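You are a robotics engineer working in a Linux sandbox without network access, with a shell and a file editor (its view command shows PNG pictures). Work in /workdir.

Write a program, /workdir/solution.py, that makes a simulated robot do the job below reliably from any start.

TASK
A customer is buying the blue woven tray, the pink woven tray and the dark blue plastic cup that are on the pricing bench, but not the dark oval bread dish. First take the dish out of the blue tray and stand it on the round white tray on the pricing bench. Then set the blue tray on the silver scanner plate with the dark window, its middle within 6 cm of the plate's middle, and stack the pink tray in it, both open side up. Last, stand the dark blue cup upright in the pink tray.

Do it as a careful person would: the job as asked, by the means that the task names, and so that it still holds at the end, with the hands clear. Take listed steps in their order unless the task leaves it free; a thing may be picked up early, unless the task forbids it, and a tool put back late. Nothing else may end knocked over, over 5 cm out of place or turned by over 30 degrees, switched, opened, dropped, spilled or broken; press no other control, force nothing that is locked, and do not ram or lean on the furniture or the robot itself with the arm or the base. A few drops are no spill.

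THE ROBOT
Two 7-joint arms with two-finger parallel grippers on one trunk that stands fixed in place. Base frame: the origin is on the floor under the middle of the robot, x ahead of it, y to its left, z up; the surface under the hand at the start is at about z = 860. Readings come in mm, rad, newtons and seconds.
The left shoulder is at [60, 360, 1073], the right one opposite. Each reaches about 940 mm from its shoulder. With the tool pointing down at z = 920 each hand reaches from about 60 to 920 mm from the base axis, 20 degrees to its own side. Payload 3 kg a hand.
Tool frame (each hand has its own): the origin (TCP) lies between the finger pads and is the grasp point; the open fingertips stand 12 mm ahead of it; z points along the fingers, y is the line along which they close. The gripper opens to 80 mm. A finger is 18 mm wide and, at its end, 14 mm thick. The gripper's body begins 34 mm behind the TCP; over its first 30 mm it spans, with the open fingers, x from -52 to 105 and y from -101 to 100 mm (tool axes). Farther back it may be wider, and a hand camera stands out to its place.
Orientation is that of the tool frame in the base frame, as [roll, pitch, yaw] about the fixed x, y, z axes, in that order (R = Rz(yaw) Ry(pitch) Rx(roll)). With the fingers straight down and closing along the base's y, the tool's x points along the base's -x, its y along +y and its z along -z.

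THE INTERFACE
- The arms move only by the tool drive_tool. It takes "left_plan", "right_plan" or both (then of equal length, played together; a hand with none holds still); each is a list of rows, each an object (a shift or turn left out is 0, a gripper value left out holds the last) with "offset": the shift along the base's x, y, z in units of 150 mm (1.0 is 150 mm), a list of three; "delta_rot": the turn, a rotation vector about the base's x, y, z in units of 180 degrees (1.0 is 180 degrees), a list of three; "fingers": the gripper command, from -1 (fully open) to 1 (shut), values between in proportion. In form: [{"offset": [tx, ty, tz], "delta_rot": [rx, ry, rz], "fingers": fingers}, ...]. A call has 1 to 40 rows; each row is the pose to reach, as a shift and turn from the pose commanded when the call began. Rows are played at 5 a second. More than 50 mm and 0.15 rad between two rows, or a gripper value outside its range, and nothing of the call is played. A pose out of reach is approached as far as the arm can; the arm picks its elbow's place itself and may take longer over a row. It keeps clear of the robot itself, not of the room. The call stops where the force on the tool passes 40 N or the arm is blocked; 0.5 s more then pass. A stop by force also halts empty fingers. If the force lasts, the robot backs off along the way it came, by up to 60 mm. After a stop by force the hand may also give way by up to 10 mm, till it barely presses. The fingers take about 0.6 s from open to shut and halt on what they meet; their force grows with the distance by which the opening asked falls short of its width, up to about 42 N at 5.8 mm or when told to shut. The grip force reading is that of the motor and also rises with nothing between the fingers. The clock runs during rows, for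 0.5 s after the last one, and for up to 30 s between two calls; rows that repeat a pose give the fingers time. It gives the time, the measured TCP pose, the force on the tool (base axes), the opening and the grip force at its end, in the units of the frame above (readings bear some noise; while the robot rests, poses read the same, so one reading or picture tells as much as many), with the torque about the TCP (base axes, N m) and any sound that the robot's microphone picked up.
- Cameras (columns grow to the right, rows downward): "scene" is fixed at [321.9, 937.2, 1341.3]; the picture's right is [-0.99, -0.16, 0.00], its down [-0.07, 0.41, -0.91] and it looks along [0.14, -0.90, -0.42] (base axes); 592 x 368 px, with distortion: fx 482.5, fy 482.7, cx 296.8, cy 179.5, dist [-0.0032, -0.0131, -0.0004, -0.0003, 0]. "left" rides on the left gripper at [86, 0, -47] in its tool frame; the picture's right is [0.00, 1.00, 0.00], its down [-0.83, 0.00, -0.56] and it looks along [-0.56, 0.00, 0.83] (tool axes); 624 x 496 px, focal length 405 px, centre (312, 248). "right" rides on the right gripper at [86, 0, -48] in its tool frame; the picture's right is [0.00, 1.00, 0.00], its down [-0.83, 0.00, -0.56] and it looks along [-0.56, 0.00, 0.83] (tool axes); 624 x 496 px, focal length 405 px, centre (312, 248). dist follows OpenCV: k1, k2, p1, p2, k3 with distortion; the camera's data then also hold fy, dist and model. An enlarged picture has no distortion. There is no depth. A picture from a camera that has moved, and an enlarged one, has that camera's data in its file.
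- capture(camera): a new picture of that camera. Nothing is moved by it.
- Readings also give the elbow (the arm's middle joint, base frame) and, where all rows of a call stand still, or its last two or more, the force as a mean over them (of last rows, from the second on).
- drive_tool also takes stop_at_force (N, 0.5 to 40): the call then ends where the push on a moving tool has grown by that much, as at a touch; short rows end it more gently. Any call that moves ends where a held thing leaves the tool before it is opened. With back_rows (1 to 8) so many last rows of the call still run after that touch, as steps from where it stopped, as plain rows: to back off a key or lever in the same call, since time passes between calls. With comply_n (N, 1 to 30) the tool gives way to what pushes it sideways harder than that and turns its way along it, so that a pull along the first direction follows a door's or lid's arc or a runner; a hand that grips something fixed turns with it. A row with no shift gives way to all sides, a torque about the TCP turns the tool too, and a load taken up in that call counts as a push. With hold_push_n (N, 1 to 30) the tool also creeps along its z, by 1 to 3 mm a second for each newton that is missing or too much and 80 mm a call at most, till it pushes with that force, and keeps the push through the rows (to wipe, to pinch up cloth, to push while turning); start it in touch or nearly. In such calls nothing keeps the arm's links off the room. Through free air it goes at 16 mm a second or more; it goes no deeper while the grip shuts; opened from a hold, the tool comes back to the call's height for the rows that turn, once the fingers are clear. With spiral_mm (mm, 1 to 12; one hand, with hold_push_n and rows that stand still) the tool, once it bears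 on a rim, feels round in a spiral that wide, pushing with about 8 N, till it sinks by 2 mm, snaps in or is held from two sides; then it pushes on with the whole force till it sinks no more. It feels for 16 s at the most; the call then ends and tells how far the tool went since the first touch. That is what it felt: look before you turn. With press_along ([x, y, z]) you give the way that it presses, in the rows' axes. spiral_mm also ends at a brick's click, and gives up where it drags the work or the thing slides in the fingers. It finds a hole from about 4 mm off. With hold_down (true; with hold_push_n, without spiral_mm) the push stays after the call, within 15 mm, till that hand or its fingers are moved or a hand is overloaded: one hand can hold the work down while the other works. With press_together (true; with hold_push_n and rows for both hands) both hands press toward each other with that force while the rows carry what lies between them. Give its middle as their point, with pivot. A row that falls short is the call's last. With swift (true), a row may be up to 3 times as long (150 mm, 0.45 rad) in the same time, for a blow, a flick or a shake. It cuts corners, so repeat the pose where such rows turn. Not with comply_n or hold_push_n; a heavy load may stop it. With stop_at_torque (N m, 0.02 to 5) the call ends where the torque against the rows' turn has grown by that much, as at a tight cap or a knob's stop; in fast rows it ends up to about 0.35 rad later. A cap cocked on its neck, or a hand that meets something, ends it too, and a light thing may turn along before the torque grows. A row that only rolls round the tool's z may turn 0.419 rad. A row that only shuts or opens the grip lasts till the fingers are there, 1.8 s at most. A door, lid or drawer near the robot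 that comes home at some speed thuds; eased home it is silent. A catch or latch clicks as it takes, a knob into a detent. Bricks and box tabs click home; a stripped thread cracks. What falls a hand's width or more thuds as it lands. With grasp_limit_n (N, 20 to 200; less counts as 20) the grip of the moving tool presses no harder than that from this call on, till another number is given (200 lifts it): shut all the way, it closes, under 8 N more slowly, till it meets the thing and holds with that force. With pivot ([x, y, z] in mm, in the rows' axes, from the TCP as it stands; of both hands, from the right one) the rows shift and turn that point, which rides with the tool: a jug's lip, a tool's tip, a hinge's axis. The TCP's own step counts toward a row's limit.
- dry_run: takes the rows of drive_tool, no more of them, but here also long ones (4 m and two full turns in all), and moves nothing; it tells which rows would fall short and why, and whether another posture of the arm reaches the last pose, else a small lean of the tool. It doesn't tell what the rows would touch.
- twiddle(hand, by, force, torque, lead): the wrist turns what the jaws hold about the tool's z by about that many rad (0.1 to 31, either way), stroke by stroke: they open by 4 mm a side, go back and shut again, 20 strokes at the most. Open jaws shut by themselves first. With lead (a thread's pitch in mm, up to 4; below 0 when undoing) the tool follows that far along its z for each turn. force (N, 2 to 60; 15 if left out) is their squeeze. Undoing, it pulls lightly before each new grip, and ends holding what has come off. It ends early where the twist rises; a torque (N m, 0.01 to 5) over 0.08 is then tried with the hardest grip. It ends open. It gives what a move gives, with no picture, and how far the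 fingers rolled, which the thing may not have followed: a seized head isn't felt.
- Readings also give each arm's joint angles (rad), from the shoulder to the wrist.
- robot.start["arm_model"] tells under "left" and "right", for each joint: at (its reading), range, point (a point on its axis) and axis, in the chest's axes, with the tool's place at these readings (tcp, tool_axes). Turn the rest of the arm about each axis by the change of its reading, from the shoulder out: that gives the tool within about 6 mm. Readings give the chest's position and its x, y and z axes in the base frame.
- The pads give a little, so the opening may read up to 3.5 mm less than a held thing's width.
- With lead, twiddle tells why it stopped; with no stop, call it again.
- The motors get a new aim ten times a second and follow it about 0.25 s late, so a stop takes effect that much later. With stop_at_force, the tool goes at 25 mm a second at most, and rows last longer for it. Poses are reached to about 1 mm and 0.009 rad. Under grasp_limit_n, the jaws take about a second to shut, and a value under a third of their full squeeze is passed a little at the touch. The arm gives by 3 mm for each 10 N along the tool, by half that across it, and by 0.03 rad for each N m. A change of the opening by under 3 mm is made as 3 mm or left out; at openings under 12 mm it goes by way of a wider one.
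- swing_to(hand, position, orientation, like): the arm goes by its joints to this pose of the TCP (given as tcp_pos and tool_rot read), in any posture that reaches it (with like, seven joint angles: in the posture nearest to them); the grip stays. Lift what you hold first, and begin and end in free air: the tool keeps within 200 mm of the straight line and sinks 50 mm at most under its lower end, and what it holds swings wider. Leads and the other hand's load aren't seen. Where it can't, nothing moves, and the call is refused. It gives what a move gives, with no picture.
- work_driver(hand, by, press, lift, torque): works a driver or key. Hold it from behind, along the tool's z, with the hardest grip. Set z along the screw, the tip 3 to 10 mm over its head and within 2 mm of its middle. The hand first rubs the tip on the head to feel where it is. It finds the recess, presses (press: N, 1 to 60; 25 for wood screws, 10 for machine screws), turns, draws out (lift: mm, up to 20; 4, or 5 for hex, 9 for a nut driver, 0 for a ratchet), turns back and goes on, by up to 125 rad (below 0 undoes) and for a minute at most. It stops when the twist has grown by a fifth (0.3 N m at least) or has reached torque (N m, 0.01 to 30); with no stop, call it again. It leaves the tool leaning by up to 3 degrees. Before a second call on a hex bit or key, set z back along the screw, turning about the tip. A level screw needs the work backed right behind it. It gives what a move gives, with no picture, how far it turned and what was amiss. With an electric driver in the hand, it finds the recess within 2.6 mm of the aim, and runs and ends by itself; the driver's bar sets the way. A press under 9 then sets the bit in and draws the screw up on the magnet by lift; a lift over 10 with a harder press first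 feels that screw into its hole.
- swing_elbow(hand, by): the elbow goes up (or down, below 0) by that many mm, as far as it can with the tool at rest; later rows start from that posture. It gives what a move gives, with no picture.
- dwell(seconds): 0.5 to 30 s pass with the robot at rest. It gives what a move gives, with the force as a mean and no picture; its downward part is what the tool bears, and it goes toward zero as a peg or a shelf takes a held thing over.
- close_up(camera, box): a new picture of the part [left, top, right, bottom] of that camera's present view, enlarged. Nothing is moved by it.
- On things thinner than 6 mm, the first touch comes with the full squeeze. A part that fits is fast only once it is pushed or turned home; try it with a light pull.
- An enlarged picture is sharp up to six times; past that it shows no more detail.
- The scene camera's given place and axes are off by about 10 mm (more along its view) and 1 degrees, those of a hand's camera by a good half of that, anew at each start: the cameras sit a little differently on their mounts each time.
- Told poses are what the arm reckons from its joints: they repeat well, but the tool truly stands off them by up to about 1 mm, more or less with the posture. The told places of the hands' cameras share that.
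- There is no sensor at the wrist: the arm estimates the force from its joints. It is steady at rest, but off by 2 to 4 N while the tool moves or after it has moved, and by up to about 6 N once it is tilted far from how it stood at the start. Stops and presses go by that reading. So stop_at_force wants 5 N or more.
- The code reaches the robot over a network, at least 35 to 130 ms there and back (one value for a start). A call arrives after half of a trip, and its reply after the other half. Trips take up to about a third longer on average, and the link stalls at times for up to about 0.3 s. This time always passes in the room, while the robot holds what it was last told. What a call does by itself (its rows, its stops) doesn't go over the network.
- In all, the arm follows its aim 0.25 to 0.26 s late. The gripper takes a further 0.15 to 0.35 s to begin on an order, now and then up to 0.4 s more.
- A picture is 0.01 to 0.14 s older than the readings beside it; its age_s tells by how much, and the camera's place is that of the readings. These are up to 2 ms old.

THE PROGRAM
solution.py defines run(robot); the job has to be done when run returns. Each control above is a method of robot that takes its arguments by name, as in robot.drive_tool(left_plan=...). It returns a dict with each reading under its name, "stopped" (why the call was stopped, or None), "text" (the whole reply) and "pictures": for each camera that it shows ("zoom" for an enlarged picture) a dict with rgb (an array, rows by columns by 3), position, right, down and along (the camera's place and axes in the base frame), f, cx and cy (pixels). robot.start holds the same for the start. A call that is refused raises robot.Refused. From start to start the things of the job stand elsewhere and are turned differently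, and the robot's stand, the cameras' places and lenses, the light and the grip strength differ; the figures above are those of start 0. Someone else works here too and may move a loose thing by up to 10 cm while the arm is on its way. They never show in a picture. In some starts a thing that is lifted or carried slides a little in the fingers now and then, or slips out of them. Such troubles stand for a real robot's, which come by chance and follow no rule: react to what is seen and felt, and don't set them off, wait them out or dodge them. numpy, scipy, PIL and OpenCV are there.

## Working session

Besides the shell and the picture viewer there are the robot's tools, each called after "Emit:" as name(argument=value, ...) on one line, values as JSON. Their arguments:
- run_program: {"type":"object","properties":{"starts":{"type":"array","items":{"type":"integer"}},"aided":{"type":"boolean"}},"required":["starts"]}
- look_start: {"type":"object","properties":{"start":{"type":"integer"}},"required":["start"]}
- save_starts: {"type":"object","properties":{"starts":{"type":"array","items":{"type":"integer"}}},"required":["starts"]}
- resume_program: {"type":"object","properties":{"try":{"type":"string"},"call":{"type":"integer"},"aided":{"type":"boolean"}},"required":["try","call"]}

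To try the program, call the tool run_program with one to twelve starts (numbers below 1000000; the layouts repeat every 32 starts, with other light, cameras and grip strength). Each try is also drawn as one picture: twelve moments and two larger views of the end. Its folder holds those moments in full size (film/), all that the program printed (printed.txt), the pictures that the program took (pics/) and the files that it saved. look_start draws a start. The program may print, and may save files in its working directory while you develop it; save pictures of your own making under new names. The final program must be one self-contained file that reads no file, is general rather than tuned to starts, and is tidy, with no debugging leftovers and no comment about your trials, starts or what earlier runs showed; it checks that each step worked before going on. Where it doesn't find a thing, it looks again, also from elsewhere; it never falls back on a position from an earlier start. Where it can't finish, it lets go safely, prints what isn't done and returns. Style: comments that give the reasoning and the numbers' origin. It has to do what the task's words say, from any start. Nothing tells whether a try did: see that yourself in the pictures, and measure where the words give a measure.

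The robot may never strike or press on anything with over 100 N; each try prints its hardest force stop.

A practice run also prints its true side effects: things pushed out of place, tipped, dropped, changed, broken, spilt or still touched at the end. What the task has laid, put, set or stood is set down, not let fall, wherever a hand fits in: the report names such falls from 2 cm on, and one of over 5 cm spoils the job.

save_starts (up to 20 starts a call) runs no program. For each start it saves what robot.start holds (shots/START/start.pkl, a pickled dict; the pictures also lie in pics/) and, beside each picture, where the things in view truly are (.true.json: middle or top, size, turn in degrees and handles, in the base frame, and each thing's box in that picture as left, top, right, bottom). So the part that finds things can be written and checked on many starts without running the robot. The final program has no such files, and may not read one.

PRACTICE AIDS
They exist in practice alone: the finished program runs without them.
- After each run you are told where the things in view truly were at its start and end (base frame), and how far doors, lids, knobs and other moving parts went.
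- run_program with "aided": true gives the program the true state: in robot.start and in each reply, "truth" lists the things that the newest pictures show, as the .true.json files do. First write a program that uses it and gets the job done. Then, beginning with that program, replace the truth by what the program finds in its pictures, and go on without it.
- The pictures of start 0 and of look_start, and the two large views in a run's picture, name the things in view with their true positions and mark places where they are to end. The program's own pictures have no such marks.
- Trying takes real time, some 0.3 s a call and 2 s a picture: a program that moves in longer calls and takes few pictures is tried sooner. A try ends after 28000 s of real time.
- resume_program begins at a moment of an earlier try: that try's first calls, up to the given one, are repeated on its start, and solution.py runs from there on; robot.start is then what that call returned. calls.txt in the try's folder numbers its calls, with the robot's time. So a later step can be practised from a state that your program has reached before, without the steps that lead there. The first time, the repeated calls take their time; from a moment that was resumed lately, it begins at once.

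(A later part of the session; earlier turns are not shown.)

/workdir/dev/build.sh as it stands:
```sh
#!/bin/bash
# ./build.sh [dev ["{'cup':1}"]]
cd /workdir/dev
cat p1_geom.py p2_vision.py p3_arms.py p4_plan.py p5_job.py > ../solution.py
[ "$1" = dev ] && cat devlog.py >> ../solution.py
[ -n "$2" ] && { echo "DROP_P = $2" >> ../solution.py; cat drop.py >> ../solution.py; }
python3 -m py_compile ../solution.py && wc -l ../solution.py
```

```bash
cd /workdir; sed -n 1,22p runs/018_start106/out.txt | cut -c1-250
```

```text
plate (708.3 -104.4 862.0 y-0.6 t0.0) {'left': (array([ 4.3,  3.8, 10.2]), array([3.6, 1.2, 9. ])), 'right': (array([ 4. , -5.3, -1.5]), array([ -1.1, -17.4,   6.5]))}
 see#18 round 365,-74,860 y-0 t0 [0.88 1.00] | blue 540,-413,860 y-1 t0 [1.00 0.98] | pink 666,351,860 y104 t0 [0.92 1.00] | dish 541,-413,860 y-1 t0 [1.00 0.87] | cup 355,262,860 y0 t0 [1.00 1.00]
    true dish 550,-410,864 y0 t0 | round 365,-74,860 y6 t0 | tray 550,-410,860 y0 t0 | tray 666,352,860 y104 t0 | cup 354,263,860 y139 t0
 see#18 round 364,-74,860 y-0 t0 [0.88 1.00] | blue 540,-413,860 y-1 t0 [1.00 0.98] | pink 666,351,860 y104 t0 [0.92 1.00] | dish 541,-413,864 y-1 t0 [1.00 1.00] | cup 355,262,860 y0 t0 [1.00 1.00]
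PLAN dish right c2.1 pick (539.9 -473.4 923.0 y178.8 t164.0) goal (359.5 -73.7 863.0 y89.4 t0.0) put (419.5 -74.4 920.0 y-90.6 t150.0) 
  #20 t26.4 r n9 [539.1, -493.4, 1119.8] F [0.3, -0.6, 0.6] op 80.0 0.1 
  #21 t27.8 r n4 [538.9, -492.7, 991.0] F [0.8, 0.6, 0.7] op 44.1 0.0 
 see#23 round 366,-73,860 y-0 t0 [1.00 1.00] | blue 550,-411,860 y-0 t0 [0.46 0.88] | dish 548,-406,864 y-1 t0 [0.68 0.94] | cup 354,263,860 y0 t0 [0.80 1.00]
    true 
  #24 t29.3 r n3 [539.0, -492.6, 991.3] F [0.8, 0.7, 0.7] op 44.1 0.1 
  #25 t30.7 r n4 [538.6, -512.1, 1057.8] F [-0.2, 1.0, -0.6] op 44.1 0.1 
  #26 t31.9 r n3 [538.7, -511.4, 1120.6] F [1.0, -0.1, 0.3] op 44.1 0.1 
PRINT Setback: the blue tray is no longer where it was.
 see#29 round 364,-74,860 y-0 t0 [0.87 1.00] | blue 541,-413,860 y-1 t0 [1.00 0.98] | pink 666,351,860 y104 t0 [0.92 1.00] | dish 542,-413,864 y-1 t0 [1.00 1.00] | cup 354,262,860 y0 t0 [1.00 1.00]
    true 
PLAN dish right c2.1 pick (542.9 -353.0 923.0 y-1.2 t164.0) goal (359.5 -73.7 863.0 y-90.6 t0.0) put (419.5 -74.3 920.0 y-90.6 t150.0) 
  #31 t40.5 r n24 [543.1, -333.9, 1120.0] F [0.3, -0.3, -0.4] op 80.0 0.1 
  #32 t41.9 r n4 [543.4, -333.1, 989.6] F [1.1, -1.0, 1.8] op 44.1 0.2 
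 see#34 round 365,-73,860 y-0 t0 [1.00 1.00] | blue 550,-415,860 y-1 t0 [0.42 0.91] | dish 552,-416,864 y-2 t0 [0.39 0.97] | cup 354,263,860 y0 t0 [0.78 1.00]
    true 
  #35 t44.6 r n3 [553.3, -346.9, 953.4] F [0.3, -0.6, 0.5] op 44.1 0.0 
 see#37 round 365,-73,860 y-0 t0 [1.00 1.00] | blue 551,-410,860 y0 t0 [0.39 0.91] | cup 354,263,860 y0 t0 [0.78 1.00]
```

```bash
cd /workdir; wc -l dev/p*.py; ls runs | tail -20
```

```text
  173 dev/p1_geom.py
  258 dev/p2_vision.py
  197 dev/p3_arms.py
  294 dev/p4_plan.py
  402 dev/p5_job.py
    8 dev/pics.py
 1332 total
015_start23
016_start23
017_start14
017_start23
017_start24
017_start25
017_start26
017_start27
017_start28
017_start29
017_start30
017_start31
018_start100
018_start101
018_start102
018_start103
018_start104
018_start105
018_start106
018_start107
```

```bash
cd /workdir/dev; cat p1_geom.py p2_vision.py
```

```text
"""Dish onto the round tray, blue tray onto the scanner plate, pink tray into it, cup into that.

The hand cameras are calibrated on the plate's window and then find every thing by fitting its
known outline to the pictures. The job is a loop: survey the bench, take the first step that is
not done, plan a clear grip and path for it, carry it out. A thing that was moved or has slipped
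is simply found again by the next survey. All things are open vessels, so all are held alike, by
pinching the wall under the rim.

Lengths are in mm, angles in degrees, poses are 4 x 4 matrices in the base frame.
"""
import itertools
from dataclasses import dataclass, replace

import cv2
import numpy as np
from scipy.ndimage import maximum_filter1d
from scipy.optimize import least_squares
from scipy.spatial import cKDTree
from scipy.spatial.transform import Rotation

BENCH = 860.0       # given with the robot's description
PLATE_TOP = 862.0   # the scanner plate is a 2 mm sheet on the bench
UP = np.array([0.0, 0.0, 1.0])


# ---------------------------------------------------------------- poses

def make_pose(position=(0, 0, 0), rotation=np.eye(3)):
    pose = np.eye(4)
    pose[:3, :3], pose[:3, 3] = rotation, position
    return pose


def turn(axis, degrees):
    return Rotation.from_euler(axis, degrees, degrees=True).as_matrix()


def level_pose(x, y, z, yaw):
    return make_pose((x, y, z), turn("z", yaw))


def shifted(pose, offset):
    return make_pose(pose[:3, 3] + offset, pose[:3, :3])


def nudged(pose, step, about):
    """The pose shifted by step[:3] and turned by the rotation vector step[3:] (rad) round a point."""
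    rotation = Rotation.from_rotvec(step[3:]).as_matrix()
    return make_pose(about + rotation @ (pose[:3, 3] - about) + step[:3], rotation @ pose[:3, :3])


def place(pose, points):
    return np.asarray(points) @ pose[:3, :3].T + pose[:3, 3]


def unit(vector):
    return vector / np.linalg.norm(vector, axis=-1, keepdims=True)


def heading(vector):
    return np.degrees(np.arctan2(vector[1], vector[0]))


def direction(degrees):
    return turn("z", degrees)[:, 0]


def wrap(degrees, period=360.0):
    return (degrees + period / 2) % period - period / 2


def yaw_of(pose):
    return heading(pose[:3, 0])


def tilt_of(pose):
    return np.degrees(np.arccos(np.clip(pose[2, 2], -1, 1)))


def apart(a, b):
    """Distance between two poses, seen from above."""
    return np.linalg.norm(a[:2, 3] - b[:2, 3])


def turned_like(pose, other, period):
    """The same placing of a symmetric thing, with its frame turned as near the other's as can be."""
    angle = yaw_of(np.linalg.inv(pose) @ other)
    return pose @ level_pose(0, 0, 0, angle - wrap(angle, period) if period else angle)


def rotation_between(a, b):
    return Rotation.from_matrix(b[:3, :3] @ a[:3, :3].T).as_rotvec()


def blend(a, b, share):
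    step = np.r_[b[:3, 3] - a[:3, 3], rotation_between(a, b)]
    return nudged(a, share * step, a[:3, 3])


# ---------------------------------------------------------------- the things

def oval(half_x, half_y, z, power=2.0, count=120):
    angle = np.linspace(0, 2 * np.pi, count, endpoint=False)
    ray = np.c_[np.cos(angle), np.sin(angle)]
    ray /= (np.abs(ray) ** power).sum(1, keepdims=True) ** (1 / power)
    return np.c_[ray * (half_x, half_y), np.full(count, z)]


def oblong(corner, middle, z, counts=(48, 72)):
    """A rectangle whose sides bulge from the half sizes at a corner to those at mid-side."""
    across, along = ((np.arange(n) + 0.5) * 2 / n - 1 for n in counts)
    end = np.c_[middle[0] + (corner[0] - middle[0]) * across ** 2, corner[1] * across]
    side = np.c_[-corner[0] * along, middle[1] + (corner[1] - middle[1]) * along ** 2]
    ring = np.vstack([end, side, -end, -side])
    return np.c_[ring, np.full(len(ring), z)]


def dipped(rim, depth, half_width):
    """A rim that sinks towards the middle of both its ends."""
    return rim - np.outer(depth * np.maximum(1 - (rim[:, 1] / half_width) ** 2, 0), UP)


def thin_out(points, spacing):
    return points[np.unique(np.round(points / spacing), axis=0, return_index=True)[1]]


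@dataclass
class Shape:
    """An open vessel in its own frame: origin in the middle of its foot, x along its length."""
    label: str
    rim: np.ndarray         # outer edge of the rim, anticlockwise
    foot: np.ndarray        # edge of the floor, point for point under the rim
    colour: tuple           # RGB weights under which it is brighter than what surrounds it
    contrast: float         # its usual step in that colour, as a share of the local brightness
    period: float           # turn after which it looks the same; 0 if it is round
    floor: float = 0.0      # height of the floor's upper face
    wall: float = 0.0       # outward lean of the wall where it is pinched
    pinch: tuple = (0, 0)   # distance out and height of the pinch: under the rim's lip, as deep as it allows

    def __post_init__(self):
        walls = [self.foot + share * (self.rim - self.foot) for share in np.linspace(1, 0, 22)]
        floor = [self.foot * share for share in np.linspace(1, 0, 30)]
        self.skin = thin_out(np.vstack(walls + floor), 6.0)
        self.corners = np.vstack([self.rim[::3], self.foot[::3]])
        tangent = np.roll(self.rim, -1, 0) - np.roll(self.rim, 1, 0)
        self.outward = unit(np.cross(tangent, self.rim - self.foot + 1e-6 * UP))   # the wall's normals
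        self.height = self.rim[:, 2].max()
        self.radius = np.linalg.norm(self.rim[:, :2], axis=1).max()

    def middle(self, pose):
        """Middle of the opening."""
        return place(pose, self.height * UP)


def woven_tray(label, colour, contrast):
    return Shape(label, dipped(oblong((200.3, 135.3), (204.7, 137.7), 61.0), 6.5, 135),
                 oblong((140.0, 96.0), (140.0, 108.0), 0.0), colour, contrast, 180,
                 floor=4.0, wall=26.0, pinch=(128.0, 48.5))


# Sizes and colour steps are measured on rectified pictures of the things themselves.
SHAPES = {
    "round": Shape("round white tray", oval(127.5, 127.5, 30.0), oval(100, 100, 0),
                   (1 / 3, 1 / 3, 1 / 3), 0.40, 0, floor=3.0),
    "blue": woven_tray("blue tray", (-1, 0.5, 0.5), 0.30),
    "pink": woven_tray("pink tray", (2, -0.5, -0.5), 0.45),
    "dish": Shape("bread dish", dipped(oval(132, 65.4, 66.4, 2.6), 3.7, 20), oval(83, 43, 0, 2.6),
                  (-1 / 3, -1 / 3, -1 / 3), 0.70, 180, wall=30.0, pinch=(60.0, 59.0)),
    "cup": Shape("dark blue cup", oval(37.2, 37.2, 99.5, count=48), oval(27.5, 27.5, 0, count=48),
                 (-1, 0, 1), 0.70, 0, wall=5.5, pinch=(33.3, 74.0)),
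}
WINDOW = Shape("scanner window", oblong((75, 55), (75, 55), 0.0, (24, 32)),
               oblong((75, 55), (75, 55), 0.0, (24, 32)), (0, -0.5, -0.5), 0.80, 180)


# ---------------------------------------------------------------- pictures

class View:
    """One picture with its camera's pose. `mount` is the correction found by calibration."""

    def __init__(self, picture, mount=np.zeros(6)):
        self.rgb = cv2.GaussianBlur(picture["rgb"].astype(np.float32), (0, 0), 0.7)
        self.f = picture["f"]
        self.centre = np.array([picture["cx"], picture["cy"]]) - 0.5
        axes = np.c_[picture["right"], picture["down"], picture["along"]]
        self.told = make_pose(picture["position"], Rotation.from_matrix(axes).as_matrix())
        self.covered = np.zeros(self.rgb.shape[:2], np.uint8)
        self.correct(mount)

    def correct(self, mount):
        self.pose = self.told @ make_pose(mount[:3], Rotation.from_rotvec(mount[3:]).as_matrix())

    def local(self, points):
        return (points - self.pose[:3, 3]) @ self.pose[:3, :3]

    def project(self, points):
        """Pixels of base-frame points; what lies behind the camera lands far outside."""
        local = self.local(points)
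        pixels = local[..., :2] / np.maximum(local[..., 2:], 1.0) * self.f + self.centre
        return np.where(local[..., 2:] > 20, pixels, -1e4)

    def cover(self, mask, points):
        """Mark the silhouette of a convex body."""
        points = points[self.local(points)[:, 2] > 20]
        if len(points) > 2:
            pixels = np.clip(self.project(points), -1e4, 1e4).astype(np.int32)
            cv2.fillConvexPoly(mask, cv2.convexHull(pixels), 1)

    def mask(self, bodies):
        """Where the robot or one of these bodies is in the way, widened for the edges' blur."""
        mask = self.covered.copy()
        for points in bodies:
            self.cover(mask, points)
        mask[[0, -1]] = mask[:, [0, -1]] = 1
        return cv2.dilate(mask, np.ones((7, 7), np.uint8))

    def sample(self, pixels):
        pixels = pixels.astype(np.float32)
        return cv2.remap(self.rgb, pixels[..., 0], pixels[..., 1], cv2.INTER_LINEAR,
                         borderMode=cv2.BORDER_REPLICATE)


def is_open(mask, pixels):
    column = np.clip(np.rint(pixels[..., 0]), 0, mask.shape[1] - 1).astype(int)
    row = np.clip(np.rint(pixels[..., 1]), 0, mask.shape[0] - 1).astype(int)
    return mask[row, column] == 0


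def colour_step(shape, inside, outside):
    """How much more like the thing one colour is than another; 1 for its usual edge.

    Dividing by the brightness makes this the same under any exposure and in shadow."""
    brightness = (inside + outside).mean(-1) / 2 + 10
    return (inside - outside) @ np.float32(shape.colour) / brightness / shape.contrast


def outline(view, shape, pose):
    """Base-frame points along a thing's outline in a view, in order, and which of them show.

    A flared vessel hides its walls under its rim; where an outer wall shows by more than the
    rim's lip covers (6 degrees), the rim makes no edge. The tall cup shows flanks and foot too."""
    rim = place(pose, shape.rim)
    if shape.height < shape.radius:
        slant = (unit(view.pose[:3, 3] - rim) * (shape.outward @ pose[:3, :3].T)).sum(1)
        return rim, (slant < 0.1) | (shape.height == 0)
    points = np.vstack([rim, place(pose, shape.foot)])
    hull = points[cv2.convexHull(view.project(points).astype(np.float32), returnPoints=False)[:, 0]]
    hull = np.vstack([hull, hull[:1]])
    along = np.r_[0, np.cumsum(np.linalg.norm(np.diff(hull, axis=0), axis=1))]
    stops = np.linspace(0, along[-1], 80, endpoint=False)
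    return np.stack([np.interp(stops, along, column) for column in hull.T], 1), np.ones(80, bool)


def outline_pixels(view, mask, shape, pose):
    """The outline's points that are in plain view: (points, pixels, outward normals, their share)."""
    points, shown = outline(view, shape, pose)
    tangent = unit(np.roll(points, -1, 0) - np.roll(points, 1, 0) + 1e-9)
    pixels = view.project(points)
    normal = unit((view.project(points + 0.5 * tangent) - pixels)[:, ::-1] * (1, -1) + 1e-9)
    inward = view.project(points + 0.005 * (points.mean(0) - points)) - pixels
    normal *= -np.sign((normal * inward).sum(1, keepdims=True))
    shown &= is_open(mask, pixels)
    return points[shown], pixels[shown], normal[shown], shown.mean()


def match_edges(view, shape, pixels, normal, reach, zoom=1.0):
    """Offset (px) from each pixel along its normal to the thing's edge, and whether one is there.

    Edges are rounded, so from close by (`zoom` pixels a mm) they are sought in coarser steps."""
    offsets = np.arange(-reach - 3.5, reach + 3.6, 0.5)
    zoom = np.broadcast_to(zoom, len(pixels))
    step = (normal * zoom[:, None])[:, None]
    line = pixels[:, None] + offsets[:, None] * step
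    profile = sum(view.sample(line + aside * step[..., ::-1] * (1, -1)) for aside in (-1.5, 0, 1.5)) / 3
    # The edge is placed by the plain difference, which blur does not bias towards the dark side.
    slope = (profile[:, 3:-9] - profile[:, 9:-3]) @ np.float32(shape.colour)
    offsets = offsets[6:-6]
    best = (slope * (1 - 0.4 * (offsets / reach) ** 2))[:, 1:-1].argmax(1) + 1
    rows = np.arange(len(pixels))
    before, peak, after = (slope[rows, best + k] for k in (-1, 0, 1))
    fine = np.clip((after - before) / np.maximum(2 * peak - before - after, 1e-3) / 2, -1, 1)
    sharp, soft = (colour_step(shape, profile[rows, best + 6 - k], profile[rows, best + 6 + k]) for k in (3, 6))
    return (offsets[best] + 0.5 * fine) * zoom, np.maximum(sharp, soft) > 0.25


@dataclass
class Fit:
    pose: np.ndarray
    shown: float     # share of the outline in plain view, in the view that shows most
    support: float   # share of the outline in view that lies on an edge of the right colour
    points: int      # how many points that is
    doubt: float = 0.0   # by how much more support an unlikely pose has to make up for that

    @property
    def merit(self):
        return self.support - self.doubt


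# How far (mm, mm, mm, rad, rad, rad) a fit may take a thing from its first guess.
STANDING = np.array([6, 6, 0.01, 1e-4, 1e-4, 0.04])
RESTING = np.array([6, 6, 3, 0.02, 0.02, 0.04])
ANY_POSE = np.array([30, 30, 30, 0.3, 0.3, 0.3])
IN_GRIP = np.array([3, 3, 3, 0.1, 0.1, 0.1])


def fit_outline(sights, shape, pose, freedom, reaches=(9, 6, 4, 3, 3), pivot=None):
    """Move a pose until the outline lies on the edges in all sights, each a (view, mask).

    Edges are sought within a shrinking reach, in pixels, or in mm where a pixel is less. Each
    picture may shift a little by itself: a calibrated camera is still 0.4 mm and 0.0015 rad off."""
    slack = [0.4 + 0.0015 * np.linalg.norm(view.local(pose[:3, 3])) for view, _ in sights]
    freedom = np.r_[freedom * (1, 1, 1, 1, 1, 1 if shape.period else 0.1), np.repeat(slack, 2)]
    moved = np.zeros(len(freedom))
    for reach in reaches:
        about = shape.middle(pose) if pivot is None else pivot
        rows, misses, on_edge, shown = [np.zeros((0, len(moved)))], [[]], [[]], 0.0
        for index, (view, mask) in enumerate(sights):
            own = slice(6 + 2 * index, 8 + 2 * index)
            seen_at = shifted(pose, view.pose[:3, :2] @ moved[own])
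            points, pixels, normal, share = outline_pixels(view, mask, shape, seen_at)
            if len(points) < 5:
                continue
            local = view.local(points)
            scale = view.f / local[:, 2]
            miss, strong = match_edges(view, shape, pixels, normal, reach, np.maximum(scale * 0.7, 1))
            by_local = np.c_[normal, -(normal * local[:, :2]).sum(1) / local[:, 2]] * scale[:, None]
            by_point = by_local @ view.pose[:3, :3].T
            slopes = np.zeros((len(points), len(moved)))
            slopes[:, :6] = np.c_[by_point, np.cross(points - about, by_point)]
            slopes[:, own] = by_local[:, :2]
            # An edge is good to about 0.6 px, the modelled shape to about 0.8 mm.
            noise = np.hypot(0.6, 0.8 * scale)
            rows.append((slopes / noise[:, None])[strong])
            misses.append((miss / noise)[strong])
            on_edge.append(strong & (np.abs(miss) < 2 * noise))
            shown = max(shown, share)
        rows, misses, on_edge = np.vstack(rows), np.concatenate(misses), np.concatenate(on_edge)
        step = np.zeros(len(moved))
        for _ in range(4):
            # Stray edges are weighted down; neighbours err alike, so ten points count as one.
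            weight = 0.1 / (1 + ((misses - rows @ step) / (0.4 * reach)) ** 2) ** 2
            step = np.linalg.solve(rows.T @ (rows * weight[:, None]) + np.diag(freedom ** -2.0),
                                   rows.T @ (weight * misses) - moved / freedom ** 2)
        moved += step
        pose = nudged(pose, step[:6], about)
    return Fit(pose, shown, on_edge.sum() / max(len(on_edge), 1), on_edge.sum())


def blueness(sights, pose):
    """How much bluer a tray's inside is than its surroundings: about 1 if it is blue, -0.2 if pink.

    Both have one outline and a pale lip, so their edges alone do not tell them apart."""
    steps = [0.0]
    for view, mask in sights:
        pixels = view.project(np.array([place(pose, SHAPES["blue"].rim * (k, k, 1)) for k in (0.88, 1.12)]))
        steps += list(colour_step(SHAPES["blue"], *view.sample(pixels))[is_open(mask, pixels).all(0)])
    return np.median(steps)


def standing_guesses(sights, shape, foot_z, area, count=3):
    """The likeliest poses of a thing that stands upright with its middle in an area (x0, y0, x1, y1).

    The pictures are rectified at the rim's height, and the rim is slid and turned over them."""
    cell, gap, ways = 4.0, 2, 24
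    border = int(shape.radius / cell) + 2
    xs, ys = (np.arange(low - border * cell, high + (border + 1) * cell, cell)
              for low, high in (area[::2], area[1::2]))
    plane = np.stack(np.meshgrid(xs, ys, [foot_z + shape.height], indexing="ij"), -1)[:, :, 0]
    votes = np.full((ways,) + plane.shape[:2], np.nan, np.float32)
    for view, mask in sights:
        pixels = view.project(plane)
        flat = cv2.GaussianBlur(view.sample(pixels), (0, 0), 0.6)
        hidden = ~is_open(mask, pixels)
        for way in range(ways):
            dx, dy = gap * direction(way * 360 / ways)[:2]
            inside, outside = (cv2.warpAffine(flat, np.float32([[1, 0, s * dy], [0, 1, s * dx]]),
                                              flat.shape[1::-1], borderMode=cv2.BORDER_REPLICATE)
                               for s in (1, -1))
            vote = np.clip(colour_step(shape, inside, outside) / 0.7, -0.3, 1)
            votes[way] = np.fmax(votes[way], np.where(hidden, np.nan, vote))
    votes = np.nan_to_num(votes, nan=0.25)  # what no camera sees speaks only a little for a pose

    skip = len(shape.rim) // 48
    rim = shape.rim[skip // 2::skip]
    facing = heading((np.roll(shape.rim, -1, 0) - np.roll(shape.rim, 1, 0))[skip // 2::skip].T) - 90
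    # Turn in steps that move the rim's far points by two cells.
    yaws = np.arange(0, shape.period or 1, np.degrees(2 * cell / shape.radius))
    size = (len(xs) - 2 * border, len(ys) - 2 * border)
    best, best_yaw = np.full(size, -1.0), np.zeros(size)
    for yaw in yaws:
        cells = np.rint(rim @ turn("z", yaw).T / cell).astype(int)[:, :2] + border
        way = np.rint((facing + yaw) * ways / 360).astype(int) % ways
        score = sum(votes[w, i:i + size[0], j:j + size[1]] for w, (i, j) in zip(way, cells)) / len(rim)
        best_yaw[score > best] = yaw
        best = np.maximum(best, score)
    guesses = []
    for _ in range(count):
        i, j = np.unravel_index(best.argmax(), size)
        guesses.append(level_pose(xs[i + border], ys[j + border], foot_z, best_yaw[i, j]))
        best[max(i - 6, 0):i + 7, max(j - 6, 0):j + 7] = -1
    return guesses


def calibrate(views, window):
    """The camera's error on its mount and the window's pose, from views of the fixed window.

    Seen with the hand turned, the mount's error turns along while the window stays put."""
    edges = []
    for view in views:
        sight = (view, view.mask([]))
        pose = fit_outline([sight], WINDOW, window, ANY_POSE, (16, 9, 6, 4, 3)).pose
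        points, pixels, normal, _ = outline_pixels(*sight, WINDOW, pose)
        miss, strong = match_edges(view, WINDOW, pixels, normal, 3)
        good = strong & (np.abs(miss) < 1.5)
        edges.append((place(np.linalg.inv(pose), points[good]),
                      (pixels + miss[:, None] * normal)[good], normal[good]))

    def window_at(unknown):
        return level_pose(*(window[:2, 3] + unknown[6:8]), PLATE_TOP, yaw_of(window) + unknown[8])

    def misses(unknown):
        # Expected sizes: mount 4 mm and 0.007 rad an axis, edge bias 0.3 px, each arm pose 0.5 mm.
        parts = [unknown[:3] / 4, unknown[3:6] / 0.007, unknown[9:10] / 0.3, unknown[10:] / 0.5]
        for view, slack, (points, pixels, normal) in zip(views, unknown[10:].reshape(-1, 3), edges):
            view.correct(unknown[:6])
            seen = view.project(place(window_at(unknown), points) + slack)
            parts.append((((seen - pixels) * normal).sum(1) + unknown[9]) / 0.5)
        return np.concatenate(parts)

    found = least_squares(misses, np.zeros(10 + 3 * len(views)), x_scale="jac", loss="soft_l1", f_scale=3)
    return found.x[:6], window_at(found.x)
```

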